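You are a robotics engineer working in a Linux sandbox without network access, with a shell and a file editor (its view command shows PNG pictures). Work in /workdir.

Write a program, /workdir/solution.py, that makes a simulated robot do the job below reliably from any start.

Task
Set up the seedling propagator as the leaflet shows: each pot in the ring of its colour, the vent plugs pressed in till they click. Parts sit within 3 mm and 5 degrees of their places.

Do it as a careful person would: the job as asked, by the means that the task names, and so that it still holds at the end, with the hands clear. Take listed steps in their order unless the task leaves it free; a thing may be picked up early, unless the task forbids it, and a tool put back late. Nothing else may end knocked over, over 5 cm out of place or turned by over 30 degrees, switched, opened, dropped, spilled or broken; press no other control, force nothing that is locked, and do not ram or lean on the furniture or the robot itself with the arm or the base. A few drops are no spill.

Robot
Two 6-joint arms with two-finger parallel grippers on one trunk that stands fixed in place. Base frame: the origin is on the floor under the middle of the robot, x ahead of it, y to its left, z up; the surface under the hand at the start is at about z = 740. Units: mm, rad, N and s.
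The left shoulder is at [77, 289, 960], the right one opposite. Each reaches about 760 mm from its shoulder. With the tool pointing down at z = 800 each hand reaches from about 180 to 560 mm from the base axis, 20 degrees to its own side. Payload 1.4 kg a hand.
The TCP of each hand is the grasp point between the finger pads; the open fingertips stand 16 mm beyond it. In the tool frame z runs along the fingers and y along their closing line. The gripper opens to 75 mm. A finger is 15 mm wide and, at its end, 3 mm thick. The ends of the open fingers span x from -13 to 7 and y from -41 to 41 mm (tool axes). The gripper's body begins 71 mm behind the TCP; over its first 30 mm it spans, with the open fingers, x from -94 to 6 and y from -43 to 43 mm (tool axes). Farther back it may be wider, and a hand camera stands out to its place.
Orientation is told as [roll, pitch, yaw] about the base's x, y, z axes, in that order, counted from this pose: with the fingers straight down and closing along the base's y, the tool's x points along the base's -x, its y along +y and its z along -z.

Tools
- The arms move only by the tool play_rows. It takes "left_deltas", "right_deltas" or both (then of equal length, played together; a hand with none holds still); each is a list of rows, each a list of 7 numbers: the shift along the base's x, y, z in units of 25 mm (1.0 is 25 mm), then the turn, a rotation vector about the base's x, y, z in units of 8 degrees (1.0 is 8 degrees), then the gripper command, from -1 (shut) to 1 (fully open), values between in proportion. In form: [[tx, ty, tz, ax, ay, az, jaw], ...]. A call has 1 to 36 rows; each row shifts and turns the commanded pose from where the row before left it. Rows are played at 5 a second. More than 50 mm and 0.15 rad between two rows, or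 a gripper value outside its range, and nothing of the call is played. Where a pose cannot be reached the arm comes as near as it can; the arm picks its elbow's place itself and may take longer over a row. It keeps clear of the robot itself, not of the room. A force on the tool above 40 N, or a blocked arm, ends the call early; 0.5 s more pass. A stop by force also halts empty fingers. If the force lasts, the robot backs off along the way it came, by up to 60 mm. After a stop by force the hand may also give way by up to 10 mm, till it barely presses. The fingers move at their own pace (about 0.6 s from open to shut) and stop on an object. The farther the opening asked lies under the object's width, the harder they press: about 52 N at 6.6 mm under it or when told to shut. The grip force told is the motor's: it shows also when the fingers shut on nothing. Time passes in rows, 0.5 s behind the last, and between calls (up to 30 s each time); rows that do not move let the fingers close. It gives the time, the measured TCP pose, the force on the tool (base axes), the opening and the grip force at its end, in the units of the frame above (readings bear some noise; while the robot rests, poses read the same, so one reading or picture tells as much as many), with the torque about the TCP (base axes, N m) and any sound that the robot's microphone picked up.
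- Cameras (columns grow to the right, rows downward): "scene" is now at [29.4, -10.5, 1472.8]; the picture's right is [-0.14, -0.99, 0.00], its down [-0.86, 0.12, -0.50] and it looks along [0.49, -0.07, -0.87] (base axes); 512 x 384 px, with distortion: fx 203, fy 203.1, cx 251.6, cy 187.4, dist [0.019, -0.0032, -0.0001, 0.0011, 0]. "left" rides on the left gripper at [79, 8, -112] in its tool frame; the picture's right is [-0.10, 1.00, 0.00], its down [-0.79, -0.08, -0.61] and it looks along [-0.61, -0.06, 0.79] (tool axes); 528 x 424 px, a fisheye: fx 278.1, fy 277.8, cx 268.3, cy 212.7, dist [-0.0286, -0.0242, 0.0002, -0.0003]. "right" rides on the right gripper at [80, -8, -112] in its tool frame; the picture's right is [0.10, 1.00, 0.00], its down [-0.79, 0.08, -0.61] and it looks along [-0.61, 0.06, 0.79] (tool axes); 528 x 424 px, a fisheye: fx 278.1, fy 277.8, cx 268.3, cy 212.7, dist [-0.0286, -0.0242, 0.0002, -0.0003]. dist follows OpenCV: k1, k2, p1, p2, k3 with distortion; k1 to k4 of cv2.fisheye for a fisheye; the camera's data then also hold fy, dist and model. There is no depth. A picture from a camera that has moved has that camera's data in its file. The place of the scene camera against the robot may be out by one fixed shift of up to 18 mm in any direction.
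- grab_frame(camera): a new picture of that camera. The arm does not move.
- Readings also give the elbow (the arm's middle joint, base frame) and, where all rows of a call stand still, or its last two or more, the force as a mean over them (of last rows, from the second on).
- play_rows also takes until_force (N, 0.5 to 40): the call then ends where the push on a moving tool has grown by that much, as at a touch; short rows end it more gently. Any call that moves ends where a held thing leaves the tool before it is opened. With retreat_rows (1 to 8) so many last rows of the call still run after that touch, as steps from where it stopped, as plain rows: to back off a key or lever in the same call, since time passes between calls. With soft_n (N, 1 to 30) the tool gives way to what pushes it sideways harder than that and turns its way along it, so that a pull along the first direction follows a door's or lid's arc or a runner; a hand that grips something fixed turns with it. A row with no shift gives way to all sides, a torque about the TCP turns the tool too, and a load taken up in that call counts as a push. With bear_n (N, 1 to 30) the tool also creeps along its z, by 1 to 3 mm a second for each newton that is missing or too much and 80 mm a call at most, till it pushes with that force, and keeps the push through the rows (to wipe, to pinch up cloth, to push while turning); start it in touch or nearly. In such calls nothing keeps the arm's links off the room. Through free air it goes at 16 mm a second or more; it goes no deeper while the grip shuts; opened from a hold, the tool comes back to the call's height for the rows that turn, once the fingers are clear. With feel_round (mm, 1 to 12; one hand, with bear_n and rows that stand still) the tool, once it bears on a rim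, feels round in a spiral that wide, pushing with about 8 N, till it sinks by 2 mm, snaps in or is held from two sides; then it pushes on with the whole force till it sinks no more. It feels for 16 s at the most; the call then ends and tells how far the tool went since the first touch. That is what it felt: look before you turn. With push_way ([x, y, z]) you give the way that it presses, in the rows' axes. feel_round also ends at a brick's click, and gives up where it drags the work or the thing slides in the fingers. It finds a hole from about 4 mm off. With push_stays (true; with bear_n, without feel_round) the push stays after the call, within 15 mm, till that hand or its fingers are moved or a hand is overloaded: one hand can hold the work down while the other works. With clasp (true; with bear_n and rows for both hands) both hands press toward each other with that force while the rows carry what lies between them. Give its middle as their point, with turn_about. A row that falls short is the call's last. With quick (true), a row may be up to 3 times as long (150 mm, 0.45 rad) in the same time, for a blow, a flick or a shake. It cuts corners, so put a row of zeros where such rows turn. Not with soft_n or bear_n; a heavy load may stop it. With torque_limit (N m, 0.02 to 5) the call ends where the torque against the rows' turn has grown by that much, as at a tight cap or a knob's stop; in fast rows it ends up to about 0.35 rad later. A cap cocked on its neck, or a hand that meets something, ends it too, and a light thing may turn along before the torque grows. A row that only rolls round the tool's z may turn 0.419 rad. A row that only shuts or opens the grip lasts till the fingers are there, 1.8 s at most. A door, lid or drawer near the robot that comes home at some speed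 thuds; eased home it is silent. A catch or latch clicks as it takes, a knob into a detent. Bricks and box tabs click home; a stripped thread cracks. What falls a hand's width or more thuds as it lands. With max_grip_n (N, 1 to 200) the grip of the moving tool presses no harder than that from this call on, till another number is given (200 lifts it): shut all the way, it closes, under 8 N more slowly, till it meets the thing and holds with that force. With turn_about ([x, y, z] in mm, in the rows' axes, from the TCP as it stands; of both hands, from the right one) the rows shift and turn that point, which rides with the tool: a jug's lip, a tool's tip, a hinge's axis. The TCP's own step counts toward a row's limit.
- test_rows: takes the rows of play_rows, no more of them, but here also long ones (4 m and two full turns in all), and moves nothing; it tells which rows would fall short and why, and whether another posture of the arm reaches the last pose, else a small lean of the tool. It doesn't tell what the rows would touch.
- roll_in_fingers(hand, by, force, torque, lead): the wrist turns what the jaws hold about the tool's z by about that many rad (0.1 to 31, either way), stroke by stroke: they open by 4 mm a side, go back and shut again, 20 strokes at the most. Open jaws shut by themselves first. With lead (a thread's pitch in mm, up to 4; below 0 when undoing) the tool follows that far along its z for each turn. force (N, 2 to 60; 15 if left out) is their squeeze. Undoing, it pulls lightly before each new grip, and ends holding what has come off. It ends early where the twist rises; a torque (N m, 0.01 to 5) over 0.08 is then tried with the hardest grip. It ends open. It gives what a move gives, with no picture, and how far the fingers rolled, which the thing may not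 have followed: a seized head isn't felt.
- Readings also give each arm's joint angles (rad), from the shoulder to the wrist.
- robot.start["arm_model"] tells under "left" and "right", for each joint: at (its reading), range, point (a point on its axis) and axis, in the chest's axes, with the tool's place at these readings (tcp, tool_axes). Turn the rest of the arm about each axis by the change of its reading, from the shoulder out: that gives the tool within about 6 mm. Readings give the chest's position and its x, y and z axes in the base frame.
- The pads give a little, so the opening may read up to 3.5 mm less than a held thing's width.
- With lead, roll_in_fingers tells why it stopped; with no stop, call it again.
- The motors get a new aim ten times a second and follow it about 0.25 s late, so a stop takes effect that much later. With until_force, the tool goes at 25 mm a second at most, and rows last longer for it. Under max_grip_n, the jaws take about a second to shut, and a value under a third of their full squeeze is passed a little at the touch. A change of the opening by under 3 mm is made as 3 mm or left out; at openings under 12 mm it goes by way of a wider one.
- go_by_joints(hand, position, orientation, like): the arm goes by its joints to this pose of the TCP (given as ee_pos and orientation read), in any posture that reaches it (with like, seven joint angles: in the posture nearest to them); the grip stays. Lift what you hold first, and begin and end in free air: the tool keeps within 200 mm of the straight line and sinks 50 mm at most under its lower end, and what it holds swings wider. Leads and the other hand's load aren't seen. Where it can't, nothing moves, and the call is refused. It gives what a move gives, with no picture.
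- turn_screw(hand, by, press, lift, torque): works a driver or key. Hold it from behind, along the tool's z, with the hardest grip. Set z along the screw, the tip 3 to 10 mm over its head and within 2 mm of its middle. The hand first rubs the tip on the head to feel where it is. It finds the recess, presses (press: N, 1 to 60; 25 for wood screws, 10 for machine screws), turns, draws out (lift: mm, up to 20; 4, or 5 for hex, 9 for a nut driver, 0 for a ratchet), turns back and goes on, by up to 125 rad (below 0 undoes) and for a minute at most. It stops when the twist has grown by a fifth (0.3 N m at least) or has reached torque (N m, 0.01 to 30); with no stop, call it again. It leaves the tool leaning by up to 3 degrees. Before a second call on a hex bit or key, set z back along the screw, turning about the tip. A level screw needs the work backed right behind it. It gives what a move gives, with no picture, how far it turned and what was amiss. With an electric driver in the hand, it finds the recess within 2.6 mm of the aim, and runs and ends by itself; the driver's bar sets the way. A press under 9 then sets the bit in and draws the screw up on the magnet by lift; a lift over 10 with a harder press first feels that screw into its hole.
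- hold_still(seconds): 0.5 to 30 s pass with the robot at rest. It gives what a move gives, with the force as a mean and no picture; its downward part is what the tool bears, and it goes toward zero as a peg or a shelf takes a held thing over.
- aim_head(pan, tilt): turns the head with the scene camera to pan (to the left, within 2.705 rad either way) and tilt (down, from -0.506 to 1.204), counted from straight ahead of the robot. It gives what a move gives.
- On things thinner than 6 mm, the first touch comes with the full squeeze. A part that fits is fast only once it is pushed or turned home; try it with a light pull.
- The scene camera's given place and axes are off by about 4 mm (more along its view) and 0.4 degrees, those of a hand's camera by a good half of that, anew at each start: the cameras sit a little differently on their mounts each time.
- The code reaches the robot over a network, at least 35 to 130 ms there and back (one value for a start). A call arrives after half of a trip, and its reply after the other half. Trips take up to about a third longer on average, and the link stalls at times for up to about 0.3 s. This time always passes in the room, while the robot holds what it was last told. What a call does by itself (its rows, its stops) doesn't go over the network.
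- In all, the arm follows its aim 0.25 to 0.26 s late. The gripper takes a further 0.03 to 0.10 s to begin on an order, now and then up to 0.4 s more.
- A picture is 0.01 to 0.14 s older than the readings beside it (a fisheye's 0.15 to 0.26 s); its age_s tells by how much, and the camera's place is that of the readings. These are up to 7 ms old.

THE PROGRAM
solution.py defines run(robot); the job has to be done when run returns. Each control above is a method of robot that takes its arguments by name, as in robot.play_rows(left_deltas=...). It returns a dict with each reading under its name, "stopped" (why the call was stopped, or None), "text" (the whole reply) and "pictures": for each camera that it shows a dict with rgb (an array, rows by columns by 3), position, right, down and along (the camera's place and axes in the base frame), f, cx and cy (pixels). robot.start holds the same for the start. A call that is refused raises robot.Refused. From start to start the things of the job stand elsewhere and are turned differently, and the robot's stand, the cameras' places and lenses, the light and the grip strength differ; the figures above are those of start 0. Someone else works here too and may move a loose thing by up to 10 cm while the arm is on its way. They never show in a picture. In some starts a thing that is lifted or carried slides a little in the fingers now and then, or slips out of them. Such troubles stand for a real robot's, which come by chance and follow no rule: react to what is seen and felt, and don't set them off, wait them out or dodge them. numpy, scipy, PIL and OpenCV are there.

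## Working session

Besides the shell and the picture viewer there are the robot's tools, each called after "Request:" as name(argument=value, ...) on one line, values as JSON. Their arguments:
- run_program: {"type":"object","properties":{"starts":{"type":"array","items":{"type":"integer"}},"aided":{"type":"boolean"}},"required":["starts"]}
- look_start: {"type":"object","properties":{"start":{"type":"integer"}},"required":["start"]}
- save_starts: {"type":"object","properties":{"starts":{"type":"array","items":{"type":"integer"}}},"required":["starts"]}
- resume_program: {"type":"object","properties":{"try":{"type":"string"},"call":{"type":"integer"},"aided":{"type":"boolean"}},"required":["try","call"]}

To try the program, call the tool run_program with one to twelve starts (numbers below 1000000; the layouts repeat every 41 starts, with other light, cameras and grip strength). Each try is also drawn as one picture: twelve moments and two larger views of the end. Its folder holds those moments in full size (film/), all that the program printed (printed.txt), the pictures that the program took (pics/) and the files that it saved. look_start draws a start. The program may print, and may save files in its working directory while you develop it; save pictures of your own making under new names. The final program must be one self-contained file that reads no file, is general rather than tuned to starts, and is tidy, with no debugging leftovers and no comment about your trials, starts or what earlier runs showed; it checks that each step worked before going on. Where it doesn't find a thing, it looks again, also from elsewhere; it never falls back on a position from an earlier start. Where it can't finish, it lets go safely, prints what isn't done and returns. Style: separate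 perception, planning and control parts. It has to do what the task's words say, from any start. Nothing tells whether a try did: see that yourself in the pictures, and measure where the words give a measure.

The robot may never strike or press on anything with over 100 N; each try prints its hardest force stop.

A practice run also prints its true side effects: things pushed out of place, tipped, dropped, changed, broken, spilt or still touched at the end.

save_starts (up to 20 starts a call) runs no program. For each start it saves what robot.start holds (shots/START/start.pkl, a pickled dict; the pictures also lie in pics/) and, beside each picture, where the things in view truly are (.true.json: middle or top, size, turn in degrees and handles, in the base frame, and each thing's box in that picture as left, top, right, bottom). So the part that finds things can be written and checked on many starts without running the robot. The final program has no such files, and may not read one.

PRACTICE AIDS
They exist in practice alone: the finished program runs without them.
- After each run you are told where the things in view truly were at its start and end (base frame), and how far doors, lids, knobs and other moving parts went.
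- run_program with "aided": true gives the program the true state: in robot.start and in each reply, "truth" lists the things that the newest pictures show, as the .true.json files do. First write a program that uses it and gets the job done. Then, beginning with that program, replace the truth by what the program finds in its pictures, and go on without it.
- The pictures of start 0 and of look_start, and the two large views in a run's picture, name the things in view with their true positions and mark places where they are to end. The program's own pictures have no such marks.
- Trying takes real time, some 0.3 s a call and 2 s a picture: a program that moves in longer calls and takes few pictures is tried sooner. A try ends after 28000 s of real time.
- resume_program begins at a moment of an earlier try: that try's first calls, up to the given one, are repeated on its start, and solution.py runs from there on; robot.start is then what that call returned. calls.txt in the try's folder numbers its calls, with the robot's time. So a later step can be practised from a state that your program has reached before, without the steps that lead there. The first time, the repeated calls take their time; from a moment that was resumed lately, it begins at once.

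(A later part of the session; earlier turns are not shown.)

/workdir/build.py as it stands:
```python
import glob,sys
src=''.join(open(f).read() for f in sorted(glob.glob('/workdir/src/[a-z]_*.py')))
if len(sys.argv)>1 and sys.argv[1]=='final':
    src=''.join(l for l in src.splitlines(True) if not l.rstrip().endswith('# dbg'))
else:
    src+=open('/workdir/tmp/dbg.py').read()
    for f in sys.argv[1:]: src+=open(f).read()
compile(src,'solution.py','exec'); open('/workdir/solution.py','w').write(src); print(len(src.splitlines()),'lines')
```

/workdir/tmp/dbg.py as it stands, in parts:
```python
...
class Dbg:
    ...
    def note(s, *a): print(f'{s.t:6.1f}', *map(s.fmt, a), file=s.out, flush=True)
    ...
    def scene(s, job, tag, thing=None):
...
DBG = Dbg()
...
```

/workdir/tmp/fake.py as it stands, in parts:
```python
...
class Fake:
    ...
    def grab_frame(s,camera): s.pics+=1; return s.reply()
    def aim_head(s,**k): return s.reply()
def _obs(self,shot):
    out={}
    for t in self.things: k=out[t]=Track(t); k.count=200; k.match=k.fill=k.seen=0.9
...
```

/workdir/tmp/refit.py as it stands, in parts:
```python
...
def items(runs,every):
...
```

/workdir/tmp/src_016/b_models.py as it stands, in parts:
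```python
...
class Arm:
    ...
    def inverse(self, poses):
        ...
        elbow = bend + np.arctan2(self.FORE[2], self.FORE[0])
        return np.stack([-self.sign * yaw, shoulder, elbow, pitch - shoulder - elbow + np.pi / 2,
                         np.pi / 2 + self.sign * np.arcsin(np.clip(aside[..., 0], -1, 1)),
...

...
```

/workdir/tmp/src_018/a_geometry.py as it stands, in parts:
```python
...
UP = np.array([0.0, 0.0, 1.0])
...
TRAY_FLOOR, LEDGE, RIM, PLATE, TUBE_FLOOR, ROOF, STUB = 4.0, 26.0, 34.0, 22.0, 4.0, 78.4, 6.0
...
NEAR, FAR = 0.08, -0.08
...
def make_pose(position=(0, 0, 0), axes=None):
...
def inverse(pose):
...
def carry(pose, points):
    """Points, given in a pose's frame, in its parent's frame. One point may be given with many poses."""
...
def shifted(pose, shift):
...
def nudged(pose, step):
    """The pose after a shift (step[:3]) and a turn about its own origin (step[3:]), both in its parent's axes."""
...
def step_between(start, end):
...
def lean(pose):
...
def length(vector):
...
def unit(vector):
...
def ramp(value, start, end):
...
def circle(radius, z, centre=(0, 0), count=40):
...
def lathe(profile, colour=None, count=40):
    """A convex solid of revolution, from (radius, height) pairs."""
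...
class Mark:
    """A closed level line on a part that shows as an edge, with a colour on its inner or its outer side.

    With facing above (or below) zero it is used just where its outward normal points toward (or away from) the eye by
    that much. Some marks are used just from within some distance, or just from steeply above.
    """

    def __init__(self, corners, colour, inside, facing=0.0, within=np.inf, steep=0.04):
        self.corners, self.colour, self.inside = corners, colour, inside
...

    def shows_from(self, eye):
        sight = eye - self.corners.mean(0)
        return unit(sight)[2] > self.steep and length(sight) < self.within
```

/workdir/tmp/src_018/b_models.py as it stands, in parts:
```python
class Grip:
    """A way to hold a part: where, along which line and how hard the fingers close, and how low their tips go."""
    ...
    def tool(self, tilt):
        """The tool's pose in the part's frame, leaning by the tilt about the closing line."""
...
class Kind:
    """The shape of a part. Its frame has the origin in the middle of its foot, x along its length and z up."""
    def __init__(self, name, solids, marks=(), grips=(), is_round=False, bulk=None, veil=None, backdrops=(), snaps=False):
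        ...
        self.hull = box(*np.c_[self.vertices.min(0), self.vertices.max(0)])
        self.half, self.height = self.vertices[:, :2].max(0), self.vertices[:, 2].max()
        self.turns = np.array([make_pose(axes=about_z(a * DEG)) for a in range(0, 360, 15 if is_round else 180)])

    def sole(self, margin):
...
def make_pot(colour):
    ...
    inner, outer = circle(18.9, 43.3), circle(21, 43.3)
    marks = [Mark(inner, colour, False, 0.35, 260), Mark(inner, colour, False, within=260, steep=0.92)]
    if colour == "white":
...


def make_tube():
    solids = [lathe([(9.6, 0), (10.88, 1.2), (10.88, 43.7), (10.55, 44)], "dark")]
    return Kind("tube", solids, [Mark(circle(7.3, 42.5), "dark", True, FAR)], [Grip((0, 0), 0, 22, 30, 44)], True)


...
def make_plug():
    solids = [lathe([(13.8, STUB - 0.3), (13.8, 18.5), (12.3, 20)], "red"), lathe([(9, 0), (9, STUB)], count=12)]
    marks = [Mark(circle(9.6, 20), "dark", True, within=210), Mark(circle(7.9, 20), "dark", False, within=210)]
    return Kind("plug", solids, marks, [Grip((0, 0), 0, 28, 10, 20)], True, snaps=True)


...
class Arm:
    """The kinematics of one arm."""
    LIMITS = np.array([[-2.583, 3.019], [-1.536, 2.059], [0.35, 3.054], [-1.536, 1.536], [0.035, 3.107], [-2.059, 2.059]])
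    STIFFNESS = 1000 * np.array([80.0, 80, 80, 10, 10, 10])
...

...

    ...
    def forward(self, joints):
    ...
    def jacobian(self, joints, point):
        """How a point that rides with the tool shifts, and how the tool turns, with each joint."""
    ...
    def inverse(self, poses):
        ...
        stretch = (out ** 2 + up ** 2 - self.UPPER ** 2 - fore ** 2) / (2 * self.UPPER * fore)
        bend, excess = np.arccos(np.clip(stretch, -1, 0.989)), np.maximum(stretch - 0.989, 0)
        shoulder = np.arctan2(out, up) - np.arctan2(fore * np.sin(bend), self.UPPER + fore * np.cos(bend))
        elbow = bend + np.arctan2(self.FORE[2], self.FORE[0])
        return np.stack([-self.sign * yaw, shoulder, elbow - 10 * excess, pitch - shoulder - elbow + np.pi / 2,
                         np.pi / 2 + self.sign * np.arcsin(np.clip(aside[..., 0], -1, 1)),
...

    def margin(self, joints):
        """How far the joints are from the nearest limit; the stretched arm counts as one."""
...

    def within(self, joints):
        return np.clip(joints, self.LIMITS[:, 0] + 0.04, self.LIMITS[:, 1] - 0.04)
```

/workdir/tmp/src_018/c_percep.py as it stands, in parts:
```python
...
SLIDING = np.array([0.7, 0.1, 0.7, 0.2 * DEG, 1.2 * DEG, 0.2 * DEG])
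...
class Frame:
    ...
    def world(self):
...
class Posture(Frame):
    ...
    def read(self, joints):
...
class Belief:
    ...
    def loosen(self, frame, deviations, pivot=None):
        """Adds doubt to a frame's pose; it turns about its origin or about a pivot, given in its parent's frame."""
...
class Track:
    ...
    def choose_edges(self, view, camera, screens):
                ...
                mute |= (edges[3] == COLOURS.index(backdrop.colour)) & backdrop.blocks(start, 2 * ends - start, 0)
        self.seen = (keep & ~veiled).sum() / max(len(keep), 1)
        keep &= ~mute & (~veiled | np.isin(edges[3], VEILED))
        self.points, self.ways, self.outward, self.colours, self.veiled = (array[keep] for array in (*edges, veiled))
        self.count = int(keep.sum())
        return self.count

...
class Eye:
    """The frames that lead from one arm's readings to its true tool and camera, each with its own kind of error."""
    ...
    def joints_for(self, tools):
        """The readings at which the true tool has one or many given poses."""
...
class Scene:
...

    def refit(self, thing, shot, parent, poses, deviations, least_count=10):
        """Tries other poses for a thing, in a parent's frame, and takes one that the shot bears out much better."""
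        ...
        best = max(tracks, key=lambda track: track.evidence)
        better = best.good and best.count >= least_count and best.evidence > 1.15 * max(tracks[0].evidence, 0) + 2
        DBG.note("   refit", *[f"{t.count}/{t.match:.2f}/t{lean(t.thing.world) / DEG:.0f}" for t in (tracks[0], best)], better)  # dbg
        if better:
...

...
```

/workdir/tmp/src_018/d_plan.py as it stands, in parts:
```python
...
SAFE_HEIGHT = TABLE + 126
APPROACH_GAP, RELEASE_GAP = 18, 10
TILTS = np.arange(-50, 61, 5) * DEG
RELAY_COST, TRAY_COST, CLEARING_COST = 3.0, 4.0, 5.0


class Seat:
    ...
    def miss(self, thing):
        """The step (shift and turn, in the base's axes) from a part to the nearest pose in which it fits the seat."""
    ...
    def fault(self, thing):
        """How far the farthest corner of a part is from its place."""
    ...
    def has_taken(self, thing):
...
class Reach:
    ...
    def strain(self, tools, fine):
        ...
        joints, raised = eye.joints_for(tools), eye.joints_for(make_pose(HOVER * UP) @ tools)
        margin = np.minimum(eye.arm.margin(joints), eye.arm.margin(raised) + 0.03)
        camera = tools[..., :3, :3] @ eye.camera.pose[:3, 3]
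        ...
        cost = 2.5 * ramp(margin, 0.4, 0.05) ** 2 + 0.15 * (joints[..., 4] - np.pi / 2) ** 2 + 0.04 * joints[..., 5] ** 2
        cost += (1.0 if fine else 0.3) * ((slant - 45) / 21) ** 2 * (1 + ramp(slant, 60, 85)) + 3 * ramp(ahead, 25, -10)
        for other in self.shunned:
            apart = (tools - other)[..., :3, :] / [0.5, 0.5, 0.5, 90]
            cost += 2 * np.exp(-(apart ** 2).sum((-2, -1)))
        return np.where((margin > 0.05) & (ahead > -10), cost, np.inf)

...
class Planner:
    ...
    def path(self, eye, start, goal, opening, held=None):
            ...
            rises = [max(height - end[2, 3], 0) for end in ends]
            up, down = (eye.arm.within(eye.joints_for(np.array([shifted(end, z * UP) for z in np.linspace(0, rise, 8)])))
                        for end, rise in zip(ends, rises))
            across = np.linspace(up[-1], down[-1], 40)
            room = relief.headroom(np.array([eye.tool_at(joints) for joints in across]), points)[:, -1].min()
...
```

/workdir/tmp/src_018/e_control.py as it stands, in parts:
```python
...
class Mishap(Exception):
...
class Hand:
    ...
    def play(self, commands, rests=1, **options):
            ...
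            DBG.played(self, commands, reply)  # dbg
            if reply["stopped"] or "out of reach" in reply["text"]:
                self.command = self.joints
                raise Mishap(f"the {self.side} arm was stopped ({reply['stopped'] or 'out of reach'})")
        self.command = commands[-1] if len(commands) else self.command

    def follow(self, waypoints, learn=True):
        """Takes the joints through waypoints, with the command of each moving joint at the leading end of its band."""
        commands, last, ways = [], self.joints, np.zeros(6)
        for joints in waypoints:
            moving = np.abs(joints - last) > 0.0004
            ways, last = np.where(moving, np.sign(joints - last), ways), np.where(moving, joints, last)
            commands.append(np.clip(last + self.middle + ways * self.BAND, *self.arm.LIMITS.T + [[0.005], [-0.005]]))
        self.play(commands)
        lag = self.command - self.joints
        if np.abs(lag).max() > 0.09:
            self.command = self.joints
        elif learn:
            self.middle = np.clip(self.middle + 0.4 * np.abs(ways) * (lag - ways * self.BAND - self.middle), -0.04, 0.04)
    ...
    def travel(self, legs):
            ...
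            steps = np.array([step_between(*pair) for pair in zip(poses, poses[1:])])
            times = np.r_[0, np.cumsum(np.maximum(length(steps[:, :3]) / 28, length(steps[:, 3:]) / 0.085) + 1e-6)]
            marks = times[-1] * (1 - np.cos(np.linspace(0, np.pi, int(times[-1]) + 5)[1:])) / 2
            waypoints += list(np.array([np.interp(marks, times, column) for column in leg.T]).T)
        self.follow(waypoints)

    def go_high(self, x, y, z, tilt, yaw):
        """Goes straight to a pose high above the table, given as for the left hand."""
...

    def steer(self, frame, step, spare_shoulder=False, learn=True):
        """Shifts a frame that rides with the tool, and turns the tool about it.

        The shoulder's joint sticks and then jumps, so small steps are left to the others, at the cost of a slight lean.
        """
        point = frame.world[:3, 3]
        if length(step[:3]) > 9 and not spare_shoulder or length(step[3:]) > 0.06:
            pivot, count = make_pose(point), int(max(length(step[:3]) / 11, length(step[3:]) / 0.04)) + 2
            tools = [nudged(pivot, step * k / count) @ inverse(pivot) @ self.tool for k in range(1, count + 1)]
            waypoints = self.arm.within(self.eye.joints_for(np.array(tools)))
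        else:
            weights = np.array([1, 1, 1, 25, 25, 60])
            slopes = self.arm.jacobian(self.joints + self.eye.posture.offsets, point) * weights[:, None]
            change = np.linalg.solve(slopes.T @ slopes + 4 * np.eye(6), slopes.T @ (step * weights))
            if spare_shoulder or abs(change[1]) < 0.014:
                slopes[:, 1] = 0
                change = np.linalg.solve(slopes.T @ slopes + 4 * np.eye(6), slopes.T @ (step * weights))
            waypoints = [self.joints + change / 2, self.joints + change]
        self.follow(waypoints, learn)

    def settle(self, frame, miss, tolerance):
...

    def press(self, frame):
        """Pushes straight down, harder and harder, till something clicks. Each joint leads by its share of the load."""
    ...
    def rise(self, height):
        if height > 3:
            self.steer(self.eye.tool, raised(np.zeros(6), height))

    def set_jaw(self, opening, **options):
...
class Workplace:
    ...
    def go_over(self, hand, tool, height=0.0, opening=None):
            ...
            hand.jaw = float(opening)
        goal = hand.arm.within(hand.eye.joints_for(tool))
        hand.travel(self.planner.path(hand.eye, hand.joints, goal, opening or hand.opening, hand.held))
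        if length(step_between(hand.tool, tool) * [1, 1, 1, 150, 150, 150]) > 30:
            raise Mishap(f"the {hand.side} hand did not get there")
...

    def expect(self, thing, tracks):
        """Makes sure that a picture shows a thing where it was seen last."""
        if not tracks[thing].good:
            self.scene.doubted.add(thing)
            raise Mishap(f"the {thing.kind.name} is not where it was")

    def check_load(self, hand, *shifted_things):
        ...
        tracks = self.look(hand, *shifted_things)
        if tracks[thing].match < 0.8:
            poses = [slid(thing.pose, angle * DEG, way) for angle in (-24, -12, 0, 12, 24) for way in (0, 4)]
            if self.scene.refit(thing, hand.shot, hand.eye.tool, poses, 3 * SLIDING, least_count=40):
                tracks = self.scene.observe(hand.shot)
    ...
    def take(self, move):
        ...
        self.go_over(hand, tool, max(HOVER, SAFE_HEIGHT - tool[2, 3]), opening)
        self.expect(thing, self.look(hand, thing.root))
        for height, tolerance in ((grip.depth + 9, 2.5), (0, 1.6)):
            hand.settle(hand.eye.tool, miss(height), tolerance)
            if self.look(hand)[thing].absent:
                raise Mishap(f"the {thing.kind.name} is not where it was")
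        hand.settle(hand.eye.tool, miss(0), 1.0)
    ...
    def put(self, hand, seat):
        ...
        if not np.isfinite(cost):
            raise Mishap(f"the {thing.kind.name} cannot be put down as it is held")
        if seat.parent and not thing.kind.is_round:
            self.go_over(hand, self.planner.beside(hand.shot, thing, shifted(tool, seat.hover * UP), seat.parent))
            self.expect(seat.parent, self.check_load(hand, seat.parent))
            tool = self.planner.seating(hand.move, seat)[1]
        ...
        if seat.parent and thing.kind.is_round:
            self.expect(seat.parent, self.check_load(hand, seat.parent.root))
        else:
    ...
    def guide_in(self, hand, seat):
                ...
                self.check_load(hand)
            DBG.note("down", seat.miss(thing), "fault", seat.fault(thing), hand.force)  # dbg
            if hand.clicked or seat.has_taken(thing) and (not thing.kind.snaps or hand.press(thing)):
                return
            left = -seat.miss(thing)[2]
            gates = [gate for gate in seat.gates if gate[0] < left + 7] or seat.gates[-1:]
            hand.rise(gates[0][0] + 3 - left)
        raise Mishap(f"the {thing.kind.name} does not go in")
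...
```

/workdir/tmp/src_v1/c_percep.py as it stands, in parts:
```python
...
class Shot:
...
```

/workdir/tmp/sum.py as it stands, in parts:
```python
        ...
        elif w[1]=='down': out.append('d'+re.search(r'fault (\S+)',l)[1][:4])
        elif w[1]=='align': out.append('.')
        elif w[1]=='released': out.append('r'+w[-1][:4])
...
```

```bash
cd /workdir && cat > tmp/ed.py <<'E'
import glob as _g
def edit(*pairs):
    files=sorted(_g.glob('/workdir/src/[a-z]_*.py'))
    if isinstance(pairs[0],str):
        if '/' in pairs[0]: files=[pairs[0]]
        pairs=pairs[1:]
    for a,b in pairs:
        hits=[(f,open(f).read().count(a)) for f in files]
        if sum(n for _,n in hits)!=1: print('EDIT FAILED',sum(n for _,n in hits),repr(a[:150])); continue
        f=next(f for f,n in hits if n); s=open(f).read(); open(f,'w').write(s.replace(a,b))
E
python - <<'E'
exec(open('tmp/ed.py').read())
edit(
('''    that much. Some marks are used just from within some distance, or just from steeply above.
    """

    def __init__(self, corners, colour, inside, facing=0.0, within=np.inf, steep=0.04):''',
'''    that much. Some marks are used just from within some distance, or within some range of the sight line's steepness.
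    """

    def __init__(self, corners, colour, inside, facing=0.0, within=np.inf, steep=(0.04, 1)):'''),
('''        return unit(sight)[2] > self.steep and length(sight) < self.within''',
 '''        return self.steep[0] < unit(sight)[2] <= self.steep[1] and length(sight) < self.within'''),
('''        self.half, self.height = self.vertices[:, :2].max(0), self.vertices[:, 2].max()
''','''        self.half, self.height = self.vertices[:, :2].max(0), self.vertices[:, 2].max()
        self.is_flat = bool(backdrops)
'''),
('within=260, steep=0.92)','within=260, steep=(0.92, 1))'),
('''    return Kind("tube", solids, [Mark(circle(7.3, 42.5), "dark", True, FAR)], [Grip((0, 0), 0, 22, 30, 44)], True)''',
'''    marks = [Mark(circle(7.3, 42.5), "dark", True, FAR, steep=(0.04, 0.9)),
             Mark(circle(8.1, 43.8), "dark", True, steep=(0.9, 1))]
    return Kind("tube", solids, marks, [Grip((0, 0), 0, 22, 30, 44)], True)'''),
('''lathe([(9, 0), (9, STUB)], count=12)]
    marks = [Mark(circle(9.6, 20), "dark", True, within=210), Mark(circle(7.9, 20), "dark", False, within=210)]''',
'''lathe([(9, 0), (9, STUB)], "red")]
    marks = [Mark(circle(radius, 20), "dark", inside, 0, 210, (0.3, 1)) for radius, inside in ((9.6, True), (7.9, False))]'''),
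('[0.35, 3.054]','[0.42, 3.054]'),
('''        bend, excess = np.arccos(np.clip(stretch, -1, 0.989)), np.maximum(stretch - 0.989, 0)
''','''        bend = np.arccos(np.clip(stretch, -1, 0.989)) - np.clip(7 * (stretch - 0.989), 0, 2)
'''),
('shoulder, elbow - 10 * excess, pitch','shoulder, elbow, pitch'),
('''    def within(self, joints):
        return np.clip(joints,''','''    def within(self, joints, elbow=0.46):
        """The joints with the hand drawn in till the elbow is bent this much, and kept off their limits."""
        joints = joints + np.maximum(elbow - joints[..., 2:3], 0) * np.array([0, -0.49, 1, -0.51, 0, 0])
        return np.clip(joints,'''),
('''        self.seen = (keep & ~veiled).sum() / max(len(keep), 1)
''','''        self.seen = (keep & ~veiled).sum() / max(len(keep), 1)
        if self.thing.kind.is_flat:
            self.seen *= ramp(unit(eye - carry(own, PLATE * UP)) @ own[:3, 2], 0.15, 0.4)
'''),
('''        better = best.good and best.count >= least_count and best.evidence > 1.15 * max(tracks[0].evidence, 0) + 2
''','''        better = best.match > least_match and best.count >= least_count
        better &= best.evidence > 1.15 * max(tracks[0].evidence, 0) + 2
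'''),
('deviations, least_count=10):','deviations, least_count=10, least_match=0.42):'),
('''        cost += (1.0 if fine else 0.3) * ((slant - 45) / 21) ** 2 * (1 + ramp(slant, 60, 85)) + 3 * ramp(ahead, 25, -10)
''','''        cost += (1.0 if fine else 0.3) * ((slant - 45) / 21) ** 2 * (1 + ramp(slant, 60, 85))
        cost += 8 * ramp(margin, 0.14, 0.02) + 3 * ramp(ahead, 25, -10) + 6 * fine * ramp(slant, 22, 12)
'''),
('np.where((margin > 0.05) & (ahead > -10), cost, np.inf)','np.where((margin > 0.02) & (ahead > -10), cost, np.inf)'),
('eye.arm.margin(raised) + 0.03)','eye.arm.margin(raised) + 0.08)'),
('''            up, down = (eye.arm.within(eye.joints_for(np.array([shifted(end, z * UP) for z in np.linspace(0, rise, 8)])))
                        for end, rise in zip(ends, rises))
''','''            up, down = (eye.arm.within(eye.joints_for(np.array([shifted(end, z * UP) for z in np.linspace(0, rise, 8)])),
                                       min(EASY_ELBOW, joints[2])) for end, rise, joints in zip(ends, rises, (start, goal)))
'''),
('''APPROACH_GAP, RELEASE_GAP = 18, 10
''','''APPROACH_GAP, RELEASE_GAP = 18, 10
# The arm is unsteady when its elbow is bent by less than this.
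EASY_ELBOW = 0.62
'''),
('''            if reply["stopped"] or "out of reach" in reply["text"]:
                self.command = self.joints
                raise Mishap(f"the {self.side} arm was stopped ({reply['stopped'] or 'out of reach'})")
        self.command = commands[-1] if len(commands) else self.command

    def follow(self, waypoints, learn=True):''','''            if reply["stopped"] or "out of reach" in reply["text"]:
                self.restart()
                raise Mishap(f"the {self.side} arm was stopped ({reply['stopped'] or 'out of reach'})")
        self.command = commands[-1] if len(commands) else self.command

    def restart(self):
        """Makes the pose in which the arm stands its commanded one."""
        reply = self.robot.hold_still(seconds=1.0)
        self._read(reply)
        self.command, self.middle = self.joints, np.zeros(6)
        with contextlib.suppress(self.robot.Refused):
            self._read(self.robot.go_by_joints(hand=self.side, position=reply[self.side + "_ee_pos"],
                                               orientation=reply[self.side + "_orientation"],
                                               like=reply[self.side + "_joint angles"]))

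    def follow(self, waypoints, learn=True, rests=1):'''),
('''        self.play(commands)
        lag = self.command - self.joints
        if np.abs(lag).max() > 0.09:
            self.command = self.joints
''','''        self.play(commands, rests + 3 * int(min(self.joints[2], last[2]) < EASY_ELBOW + 0.15))
        lag = self.command - self.joints
        if np.abs(lag).max() > 0.12:
            DBG.note("RESTART", lag.round(3).tolist())  # dbg
            self.restart()
'''),
('''            times = np.r_[0, np.cumsum(np.maximum(length(steps[:, :3]) / 28, length(steps[:, 3:]) / 0.085) + 1e-6)]
''','''            needs = [length(steps[:, :3]) / 28, length(steps[:, 3:]) / 0.085, np.abs(np.diff(leg, axis=0)).max(1) / 0.05]
            times = np.r_[0, np.cumsum(np.max(needs, 0) + 1e-6)]
'''),
('''        self.follow(waypoints)

    def go_high''','''        self.follow(waypoints, rests=2)

    def go_high'''),
('''    def steer(self, frame, step, spare_shoulder=False, learn=True):
        """Shifts a frame that rides with the tool, and turns the tool about it.

        The shoulder's joint sticks and then jumps, so small steps are left to the others, at the cost of a slight lean.
        """
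        point = frame.world[:3, 3]
        if length(step[:3]) > 9 and not spare_shoulder or length(step[3:]) > 0.06:
            pivot, count = make_pose(point), int(max(length(step[:3]) / 11, length(step[3:]) / 0.04)) + 2
            tools = [nudged(pivot, step * k / count) @ inverse(pivot) @ self.tool for k in range(1, count + 1)]
            waypoints = self.arm.within(self.eye.joints_for(np.array(tools)))
        else:
            weights = np.array([1, 1, 1, 25, 25, 60])
            slopes = self.arm.jacobian(self.joints + self.eye.posture.offsets, point) * weights[:, None]
            change = np.linalg.solve(slopes.T @ slopes + 4 * np.eye(6), slopes.T @ (step * weights))
            if spare_shoulder or abs(change[1]) < 0.014:
                slopes[:, 1] = 0
                change = np.linalg.solve(slopes.T @ slopes + 4 * np.eye(6), slopes.T @ (step * weights))
            waypoints = [self.joints + change / 2, self.joints + change]
        self.follow(waypoints, learn)
''','''    def _change(self, frame, step, spare_shoulder):
        """The change of the joints for a small step of a frame that rides with the tool."""
        weights = np.array([1, 1, 1, 25, 25, 60])
        slopes = self.arm.jacobian(self.joints + self.eye.posture.offsets, frame.world[:3, 3]) * weights[:, None]
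        slopes[:, 1] *= not spare_shoulder
        return np.linalg.solve(slopes.T @ slopes + 4 * np.eye(6), slopes.T @ (step * weights))

    def steer(self, frame, step, spare_shoulder=False, learn=True, elbow=0.46):
        """Shifts a frame that rides with the tool, and turns the tool about it.

        The shoulder's joint sticks and then jumps, so small steps are left to the others, at the cost of a slight lean.
        """
        pivot = make_pose(frame.world[:3, 3])

        def way(count):
            tools = [nudged(pivot, step * k / count) @ inverse(pivot) @ self.tool for k in range(1, count + 1)]
            return self.arm.within(self.eye.joints_for(np.array(tools)), elbow)

        if length(step[:3]) > 9 and not spare_shoulder or length(step[3:]) > 0.06:
            rows = max(length(step[:3]) / 11, length(step[3:]) / 0.04, np.abs(way(1) - self.joints).max() / 0.035)
            waypoints = way(int(rows) + 2)
        else:
            change = self._change(frame, step, spare_shoulder or abs(self._change(frame, step, False)[1]) < 0.014)
            rows = int(np.abs(change).max() / 0.035) + 2
            waypoints = self.arm.within(np.linspace(self.joints, self.joints + change, rows + 1)[1:])
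        self.follow(waypoints, learn)
'''),
('''    def press(self, frame):''','''    def wiggle(self, frame, miss):
        """Bears lightly on what a held part has caught on and rubs the part round in circles."""
        circles = np.vstack([circle(radius, 0, count=8) for radius in (2.5, 4, 2)] + [np.zeros(3)])
        self.follow([self.joints + self._change(frame, raised(miss, -4) + np.r_[way, 0, 0, 0], True) for way in circles], False)

    def press(self, frame):'''),
('''            self.steer(self.eye.tool, raised(np.zeros(6), height))
''','''            self.steer(self.eye.tool, raised(np.zeros(6), height), elbow=min(EASY_ELBOW, self.joints[2]))
'''),
('''        goal = hand.arm.within(hand.eye.joints_for(tool))
''','''        goal = hand.arm.within(hand.eye.joints_for(tool), EASY_ELBOW)
'''),
('''        if length(step_between(hand.tool, tool) * [1, 1, 1, 150, 150, 150]) > 30:''',
'''        if length(step_between(hand.tool, tool) * [1, 1, 1, 150, 150, 150]) > 40:'''),
('''    def expect(self, thing, tracks):
        """Makes sure that a picture shows a thing where it was seen last."""
        if not tracks[thing].good:
            self.scene.doubted.add(thing)
            raise Mishap(f"the {thing.kind.name} is not where it was")
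''','''    def look_again(self, hand, *shifted_things):
        """Lets the arm come to rest and takes another picture, allowing for more play in the arm than is usual."""
        hand.play([], rests=4)
        self.scene.belief.loosen(hand.eye.tool, 3 * Eye.PLAY)
        DBG.note("AGAIN")  # dbg
        return self.look(hand, *shifted_things)

    def expect(self, hand, thing, tracks):
        """Makes sure that the picture shows a thing where it was seen last or, if it is hidden, what it is joined to."""
        def shows():
            joined = [track for other, track in tracks.items() if other.root is thing.root and track.good]
            return tracks[thing].good or tracks[thing].in_view < 0.5 and sum(track.count for track in joined) > 40

        if not shows():
            tracks = self.look_again(hand, thing.root)
        if not shows():
            self.scene.doubted.add(thing)
            raise Mishap(f"the {thing.kind.name} is not where it was")
'''),
('''        if tracks[thing].match < 0.8:
''','''        if tracks[thing].match < 0.75 and tracks[thing].in_view > 0.5:
'''),
('3 * SLIDING, least_count=40):','3 * SLIDING, max(40, 0.7 * tracks[thing].count), 0.7):'),
('''        self.expect(thing, self.look(hand, thing.root))
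''','''        self.expect(hand, thing, self.look(hand, thing.root))
'''),
('''            if self.look(hand)[thing].absent:
''','''            if not self.look(hand)[thing].good and self.look_again(hand)[thing].absent:
'''),
('self.expect(seat.parent, self.check_load(hand, seat.parent))','self.expect(hand, seat.parent, self.check_load(hand, seat.parent))'),
('self.expect(seat.parent, self.check_load(hand, seat.parent.root))','self.expect(hand, seat.parent, self.check_load(hand, seat.parent.root))'),
('''            DBG.note("down", seat.miss(thing), "fault", seat.fault(thing), hand.force)  # dbg
''','''            DBG.note("down", seat.miss(thing), "fault", seat.fault(thing), hand.force)  # dbg
            if not thing.kind.is_round and not seat.has_taken(thing) and -seat.miss(thing)[2] < gates[-1][0] + 3:
                hand.wiggle(thing, seat.miss(thing))
                self.check_load(hand, seat.parent)
                DBG.note("wiggled", seat.miss(thing), "fault", seat.fault(thing), hand.force)  # dbg
'''),
('''            raise Mishap(f"the {thing.kind.name} cannot be put down as it is held")
''','''            DBG.note("seating", hand.eye.joints_for(seat.world @ inverse(thing.world) @ hand.tool).round(2).tolist())  # dbg
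            raise Mishap(f"the {thing.kind.name} cannot be put down as it is held")
'''))
edit('/workdir/tmp/sum.py',("        elif w[1]=='align'","        elif w[1]=='wiggled': out.append('w'+re.search(r'fault (\\S+)',l)[1][:4])\n        elif w[1] in('RESTART','AGAIN'): out.append(w[1])\n        elif w[1]=='align'"))
edit('/workdir/tmp/fake.py',("    def aim_head(s,**k): return s.reply()","    def aim_head(s,**k): return s.reply()\n    hold_still=aim_head\n    def go_by_joints(s,hand,**k): print('GOBY'); s.cmd[hand]=Arm(hand).forward(s.q[hand]); return s.reply()"))
E
cat > tmp/fakeall.sh <<'E'
export OMP_NUM_THREADS=1 OPENBLAS_NUM_THREADS=1; cd /workdir
python tmp/fake.py $(seq 0 2 28) > tmp/f0.txt 2>&1 &
python tmp/fake.py $(seq 1 2 29) > tmp/f1.txt 2>&1; wait
cat tmp/f0.txt tmp/f1.txt | sort -n | sed -E 's/ [a-z]{2}:[lr][0-9]+\/-?[0-9]+\([012]\.[0-9]\)( |$)/ /g; s/ [a-z]{2}:[lr][0-9]+\/-?[0-9]+\([012]\.[0-9]\)( |$)/ /g; s/ [a-z]{2}:[lr][0-9]+\/-?[0-9]+\([012]\.[0-9]\)( |$)/ /g; s/calls.*cpu//' | cut -c1-400
E
bash tmp/fakeall.sh
```

```text
0 sim 573  18 tr:r10/15(8.3)> do:l47/35(2.8) 
1 sim 517  9 or:r42/35(3.2) do:l47/40(9.0)> do:r47/35(3.0) 
2 sim 485  14 do:r13/35(2.7) 
3 sim 549  14 do:l47/10(0.0) 
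4 sim 495  11 tu:r22/-10(5.1) pl:r28/10(0.0)
5 sim 735  19 tr:r10/20(28.7)> bl:r42/10(3.2)> ye:r42/10(3.5)> ra:r26/45(6.8)> pl:l28/20(3.4)> do:l13/55(10.8)> pl:l28/20(4.2)> 
6 sim 538  15 ra:r26/25(4.1) do:l13/25(5.6)> 
7 sim 535  13 do:l47/25(0.9) 
8 sim 571  15 tr:r10/15(14.8)> do:l13/45(16.7)> do:r13/50(9.0)> 
9 sim 519  18 do:l47/25(0.8) 
10 sim 529  16 do:l13/25(1.0) pl:r28/-10(4.5) 
11 sim 523  10 do:l13/10(0.1) 
12 sim 483  16 ye:r42/40(4.6) 
13 sim 577  18 wh:r42/50(8.1)> do:l47/35(11.7)> do:l13/45(7.3) pl:l28/40(4.4)
14 sim 570  13 tr:r10/15(16.3)> ra:r7/40(4.3) do:l47/20(4.0)> 
15 sim 562  13 tr:l10/25(18.3)> ra:r26/40(7.6) or:r42/35(3.0) pl:l28/35(3.8)
16 sim 511  13 do:l13/40(5.1) 
17 sim 603  16 tu:l22/35(3.2) wh:l42/45(7.5) ye:r42/10(4.1)> do:l13/40(4.9) 
18 sim 494  13 do:l47/40(4.4) 
19 sim 524  13 do:l13/20(0.4) 
20 sim 513  11 do:l13/10(3.9)> 
21 sim 537  13 do:l13/15(0.2) 
22 sim 565  14 ra:r7/35(3.9) do:l47/25(4.0)> pl:r28/50(8.4)> 
23 sim 562  13 ye:r42/40(5.5)> 
24 sim 510  13 do:l47/10(0.0) 
25 sim 506  12 do:l13/20(0.7) 
26 sim 563  18 wh:r42/10(3.1)> ra:r16/45(20.0)> ye:r42/40(4.4) do:l13/45(8.2)> 
27 sim 540  12 ra:r26/25(3.7)> or:r42/35(3.3) 
28 sim 567  15 tu:r22/-50(5.5)> fl:r12/-50(5.4)> bl:r42/-10(3.6) 
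29 sim 479  17 or:r42/-10(5.0) 
```

```bash
cd /workdir && python build.py
```

```text
2079 lines
```

Request:
run_program(starts=[12,14,22,26,28,17,5,1,25,15], aided=true)

```text
start 12: the program ran to its end; ended at 20 s after 6 calls; force stops 0; side effects: none; picture: runs/022_start12/film.png
truly, at the start (base frame, mm): green water tray middle [407.0, -199.0, 757.0], turned -105.0 degrees; grey pot rack middle [419.0, -578.0, 762.0], turned -113.0 degrees; clear dome middle [468.0, 84.0, 790.0], turned 107.0 degrees; orange seedling pot middle [359.0, -382.0, 774.0], turned -44.0 degrees; white seedling pot middle [245.0, -58.0, 773.0], turned 175.0 degrees; blue seedling pot middle [286.0, -361.0, 774.0], turned 3.0 degrees; yellow seedling pot middle [669.0, -478.0, 773.0], turned -84.0 degrees; black gauge tube middle [323.0, 162.0, 762.0], turned -37.0 degrees; orange float middle [347.0, 43.0, 773.0], turned 85.0 degrees; red vent plug middle [542.0, -78.0, 750.0], turned 37.0 degrees; red vent plug middle [268.0, -116.0, 750.0], turned -165.0 degrees; sealed seedling dish middle [345.0, 270.0, 748.0], turned 90.0 degrees; moss brick middle [465.0, 270.0, 748.0], turned -2.0 degrees; white seedling box right front ear middle [317.0, 363.0, 741.0], turned to -0.0 degrees (shut 90.0, open 0.0); white seedling box right side middle [406.0, 363.0, 741.0], turned to 0.0 degrees (shut 90.0, open 0.0)
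truly, at the end (base frame, mm): green water tray middle [407.0, -199.0, 757.0], turned -105.0 degrees; grey pot rack middle [419.0, -578.0, 762.0], turned -113.0 degrees; clear dome middle [468.0, 84.0, 790.0], turned 107.0 degrees; orange seedling pot middle [359.0, -382.0, 774.0], turned -44.0 degrees; white seedling pot middle [245.0, -58.0, 773.0], turned 175.0 degrees; blue seedling pot middle [286.0, -361.0, 774.0], turned 3.0 degrees; yellow seedling pot middle [669.0, -478.0, 773.0], turned -84.0 degrees; black gauge tube middle [323.0, 162.0, 762.0], turned -37.0 degrees; orange float middle [347.0, 43.0, 773.0], turned 85.0 degrees; red vent plug middle [542.0, -78.0, 750.0], turned 37.0 degrees; red vent plug middle [268.0, -116.0, 750.0], turned -165.0 degrees; white seedling box right side middle [406.0, 363.0, 741.0], turned to 0.0 degrees (shut 90.0, open 0.0); white seedling box middle [406.0, 470.0, 741.0], turned -90.0 degrees; white seedling box right back ear middle [493.0, 363.0, 741.0], turned to 0.0 degrees (shut 90.0, open 0.0); white seedling box back wall middle [494.0, 470.0, 741.0], turned to -0.0 degrees (shut 90.0, open 0.0); white seedling box right front ear middle [317.0, 363.0, 741.0], turned to -0.0 degrees (shut 90.0, open 0.0)
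truly, parts that move: white seedling box right front ear turns from 90 (shut) to 0 (open) degrees: -0 at the start, -0 to -0 on the way, -0 at the end; white seedling box right side turns from 90 (shut) to 0 (open) degrees: 0 at the start, 0 to 0 on the way, 0 at the end; white seedling box inner wall turns from 90 (shut) to 0 (open) degrees: 0 at the start, 0 to 0 on the way, 0 at the end; white seedling box wall top turns from 90 (shut) to 0 (open) degrees: -0 at the start, -0 to -0 on the way, -0 at the end; white seedling box front wall turns from 90 (shut) to 0 (open) degrees: -0 at the start, -0 to -0 on the way, -0 at the end; white seedling box left front ear turns from 90 (shut) to 0 (open) degrees: -0 at the start, -0 to -0 on the way, -0 at the end; white seedling box right back ear turns from 90 (shut) to 0 (open) degrees: 0 at the start, 0 to 0 on the way, 0 at the end; white seedling box back wall turns from 90 (shut) to 0 (open) degrees: -0 at the start, -0 to -0 on the way, -0 at the end
leaflet [662. -44.] 0.90730476
leaflet [710. 476.] 0.6971303
~~~~~~~~~~~~~~~~~~~~~~~~~~~~~~~~~~~~~~~~^^
  File "solution.py", line 734, in run
    tracks = self._settle(list(self.tracks.values()), (6, 4, 3, 2), search=True)
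  File "solution.py", line 742, in _settle
    tracks = [track for track in tracks if track.choose_edges(self.view, self.camera.world, self.screens) >= 10]
                                           ~~~~~~~~~~~~~~~~~~^^^^^^^^^^^^^^^^^^^^^^^^^^^^^^^^^^^^^^^^^^^^
  File "solution.py", line 691, in choose_edges
    if self.thing.kind.is_flat:
       ^^^^^^^^^^^^^^^^^^^^^^^
AttributeError: 'OpenFingers' object has no attribute 'is_flat'

start 14: the program ran to its end; ended at 16 s after 6 calls; force stops 0; side effects: none; picture: runs/022_start14/film.png
truly, at the start (base frame, mm): green water tray middle [575.0, 31.0, 757.0], turned -172.0 degrees; grey pot rack middle [733.0, -265.0, 762.0], turned -91.0 degrees; clear dome middle [572.0, 246.0, 790.0], turned 134.0 degrees; orange seedling pot middle [345.0, -355.0, 774.0], turned -119.0 degrees; white seedling pot middle [451.0, -339.0, 773.0], turned -3.0 degrees; blue seedling pot middle [420.0, -22.0, 774.0], turned 1.0 degrees; yellow seedling pot middle [422.0, -184.0, 773.0], turned 133.0 degrees; black gauge tube middle [407.0, 87.0, 762.0], turned -77.0 degrees; orange float middle [343.0, 57.0, 773.0], turned 75.0 degrees; red vent plug middle [408.0, 192.0, 750.0], turned 24.0 degrees; red vent plug middle [354.0, -94.0, 750.0], turned -59.0 degrees; sealed seedling dish middle [395.0, 420.0, 748.0], turned 90.0 degrees; white seedling box right front ear middle [367.0, 513.0, 741.0], turned to -0.0 degrees (shut 90.0, open 0.0); white seedling box inner wall middle [321.0, 620.0, 741.0], turned to 0.0 degrees (shut 90.0, open 0.0); white seedling box wall top middle [345.0, 620.0, 741.0], turned to -0.0 degrees (shut 90.0, open 0.0); white seedling box right side middle [456.0, 513.0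, 741.0], turned to 0.0 degrees (shut 90.0, open 0.0)
truly, at the end (base frame, mm): green water tray middle [575.0, 31.0, 757.0], turned -172.0 degrees; grey pot rack middle [733.0, -265.0, 762.0], turned -91.0 degrees; clear dome middle [572.0, 246.0, 790.0], turned 134.0 degrees; orange seedling pot middle [345.0, -355.0, 774.0], turned -119.0 degrees; white seedling pot middle [451.0, -339.0, 773.0], turned -3.0 degrees; blue seedling pot middle [420.0, -22.0, 774.0], turned 1.0 degrees; yellow seedling pot middle [422.0, -184.0, 773.0], turned 133.0 degrees; black gauge tube middle [407.0, 87.0, 762.0], turned -77.0 degrees; orange float middle [343.0, 57.0, 773.0], turned 75.0 degrees; red vent plug middle [408.0, 192.0, 750.0], turned 24.0 degrees; red vent plug middle [354.0, -94.0, 750.0], turned -59.0 degrees; sealed seedling dish middle [395.0, 420.0, 748.0], turned 90.0 degrees; moss brick middle [515.0, 420.0, 748.0], turned -2.0 degrees; white seedling box right side middle [456.0, 513.0, 741.0], turned to 0.0 degrees (shut 90.0, open 0.0); white seedling box right front ear middle [367.0, 513.0, 741.0], turned to -0.0 degrees (shut 90.0, open 0.0); white seedling box right back ear middle [543.0, 513.0, 741.0], turned to 0.0 degrees (shut 90.0, open 0.0)
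truly, parts that move: white seedling box right front ear turns from 90 (shut) to 0 (open) degrees: -0 at the start, -0 to -0 on the way, -0 at the end; white seedling box inner wall turns from 90 (shut) to 0 (open) degrees: 0 at the start, 0 to 0 on the way, 0 at the end; white seedling box wall top turns from 90 (shut) to 0 (open) degrees: -0 at the start, -0 to -0 on the way, -0 at the end; white seedling box right side turns from 90 (shut) to 0 (open) degrees: 0 at the start, 0 to 0 on the way, 0 at the end; white seedling box front wall turns from 90 (shut) to 0 (open) degrees: -0 at the start, -0 to -0 on the way, -0 at the end; white seedling box right back ear turns from 90 (shut) to 0 (open) degrees: 0 at the start, 0 to 0 on the way, 0 at the end
leaflet [752.  76.] 0.8475604
leaflet [770. 620.] 0.6998795
~~~~~~~~~~~~~~~~~~~~~~~~~~~~~~~~~~~~~~~~^^
  File "solution.py", line 734, in run
    tracks = self._settle(list(self.tracks.values()), (6, 4, 3, 2), search=True)
  File "solution.py", line 742, in _settle
    tracks = [track for track in tracks if track.choose_edges(self.view, self.camera.world, self.screens) >= 10]
                                           ~~~~~~~~~~~~~~~~~~^^^^^^^^^^^^^^^^^^^^^^^^^^^^^^^^^^^^^^^^^^^^
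  File "solution.py", line 691, in choose_edges
    if self.thing.kind.is_flat:
       ^^^^^^^^^^^^^^^^^^^^^^^
AttributeError: 'OpenFingers' object has no attribute 'is_flat'

start 22: the program ran to its end; ended at 16 s after 6 calls; force stops 0; side effects: none; picture: runs/022_start22/film.png
truly, at the start (base frame, mm): green water tray middle [439.0, -149.0, 757.0], turned -176.0 degrees; grey pot rack middle [666.0, -253.0, 762.0], turned 144.0 degrees; clear dome middle [577.0, 135.0, 790.0], turned -3.0 degrees; orange seedling pot middle [364.0, -430.0, 774.0], turned -60.0 degrees; white seedling pot middle [374.0, -336.0, 773.0], turned -46.0 degrees; blue seedling pot middle [445.0, -314.0, 774.0], turned -93.0 degrees; yellow seedling pot middle [640.0, -110.0, 773.0], turned 128.0 degrees; black gauge tube middle [381.0, 120.0, 762.0], turned 77.0 degrees; orange float middle [394.0, -5.0, 773.0], turned 83.0 degrees; red vent plug middle [436.0, 194.0, 750.0], turned 73.0 degrees; red vent plug middle [671.0, -20.0, 750.0], turned 93.0 degrees; white seedling box right front ear middle [417.0, 463.0, 741.0], turned to -0.0 degrees (shut 90.0, open 0.0); sealed seedling dish middle [445.0, 370.0, 748.0], turned 90.0 degrees; white seedling box inner wall middle [372.0, 570.0, 741.0], turned to 0.0 degrees (shut 90.0, open 0.0); white seedling box wall top middle [395.0, 570.0, 741.0], turned to -0.0 degrees (shut 90.0, open 0.0); white seedling box front wall middle [419.0, 570.0, 741.0], turned to -0.0 degrees (shut 90.0, open 0.0)
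truly, at the end (base frame, mm): green water tray middle [439.0, -149.0, 757.0], turned -176.0 degrees; grey pot rack middle [666.0, -253.0, 762.0], turned 144.0 degrees; clear dome middle [577.0, 135.0, 790.0], turned -3.0 degrees; orange seedling pot middle [364.0, -430.0, 774.0], turned -60.0 degrees; white seedling pot middle [374.0, -336.0, 773.0], turned -46.0 degrees; blue seedling pot middle [445.0, -314.0, 774.0], turned -93.0 degrees; yellow seedling pot middle [640.0, -110.0, 773.0], turned 128.0 degrees; black gauge tube middle [381.0, 120.0, 762.0], turned 77.0 degrees; orange float middle [394.0, -5.0, 773.0], turned 83.0 degrees; red vent plug middle [436.0, 194.0, 750.0], turned 73.0 degrees; red vent plug middle [671.0, -20.0, 750.0], turned 93.0 degrees; sealed seedling dish middle [445.0, 370.0, 748.0], turned 90.0 degrees; white seedling box right front ear middle [417.0, 463.0, 741.0], turned to -0.0 degrees (shut 90.0, open 0.0); white seedling box right side middle [506.0, 463.0, 741.0], turned to 0.0 degrees (shut 90.0, open 0.0); moss brick middle [565.0, 370.0, 748.0], turned -2.0 degrees; white seedling box front wall middle [419.0, 570.0, 741.0], turned to -0.0 degrees (shut 90.0, open 0.0)
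truly, parts that move: white seedling box right front ear turns from 90 (shut) to 0 (open) degrees: -0 at the start, -0 to -0 on the way, -0 at the end; white seedling box inner wall turns from 90 (shut) to 0 (open) degrees: 0 at the start, 0 to 0 on the way, 0 at the end; white seedling box wall top turns from 90 (shut) to 0 (open) degrees: -0 at the start, -0 to -0 on the way, -0 at the end; white seedling box front wall turns from 90 (shut) to 0 (open) degrees: -0 at the start, -0 to -0 on the way, -0 at the end; white seedling box right side turns from 90 (shut) to 0 (open) degrees: 0 at the start, 0 to 0 on the way, 0 at the end
leaflet [824. -68.] 0.9003576
leaflet [818. 580.] 0.741
~~~~~~~~~~~~~~~~~~~~~~~~~~~~~~~~~~~~~~~~^^
  File "solution.py", line 734, in run
    tracks = self._settle(list(self.tracks.values()), (6, 4, 3, 2), search=True)
  File "solution.py", line 742, in _settle
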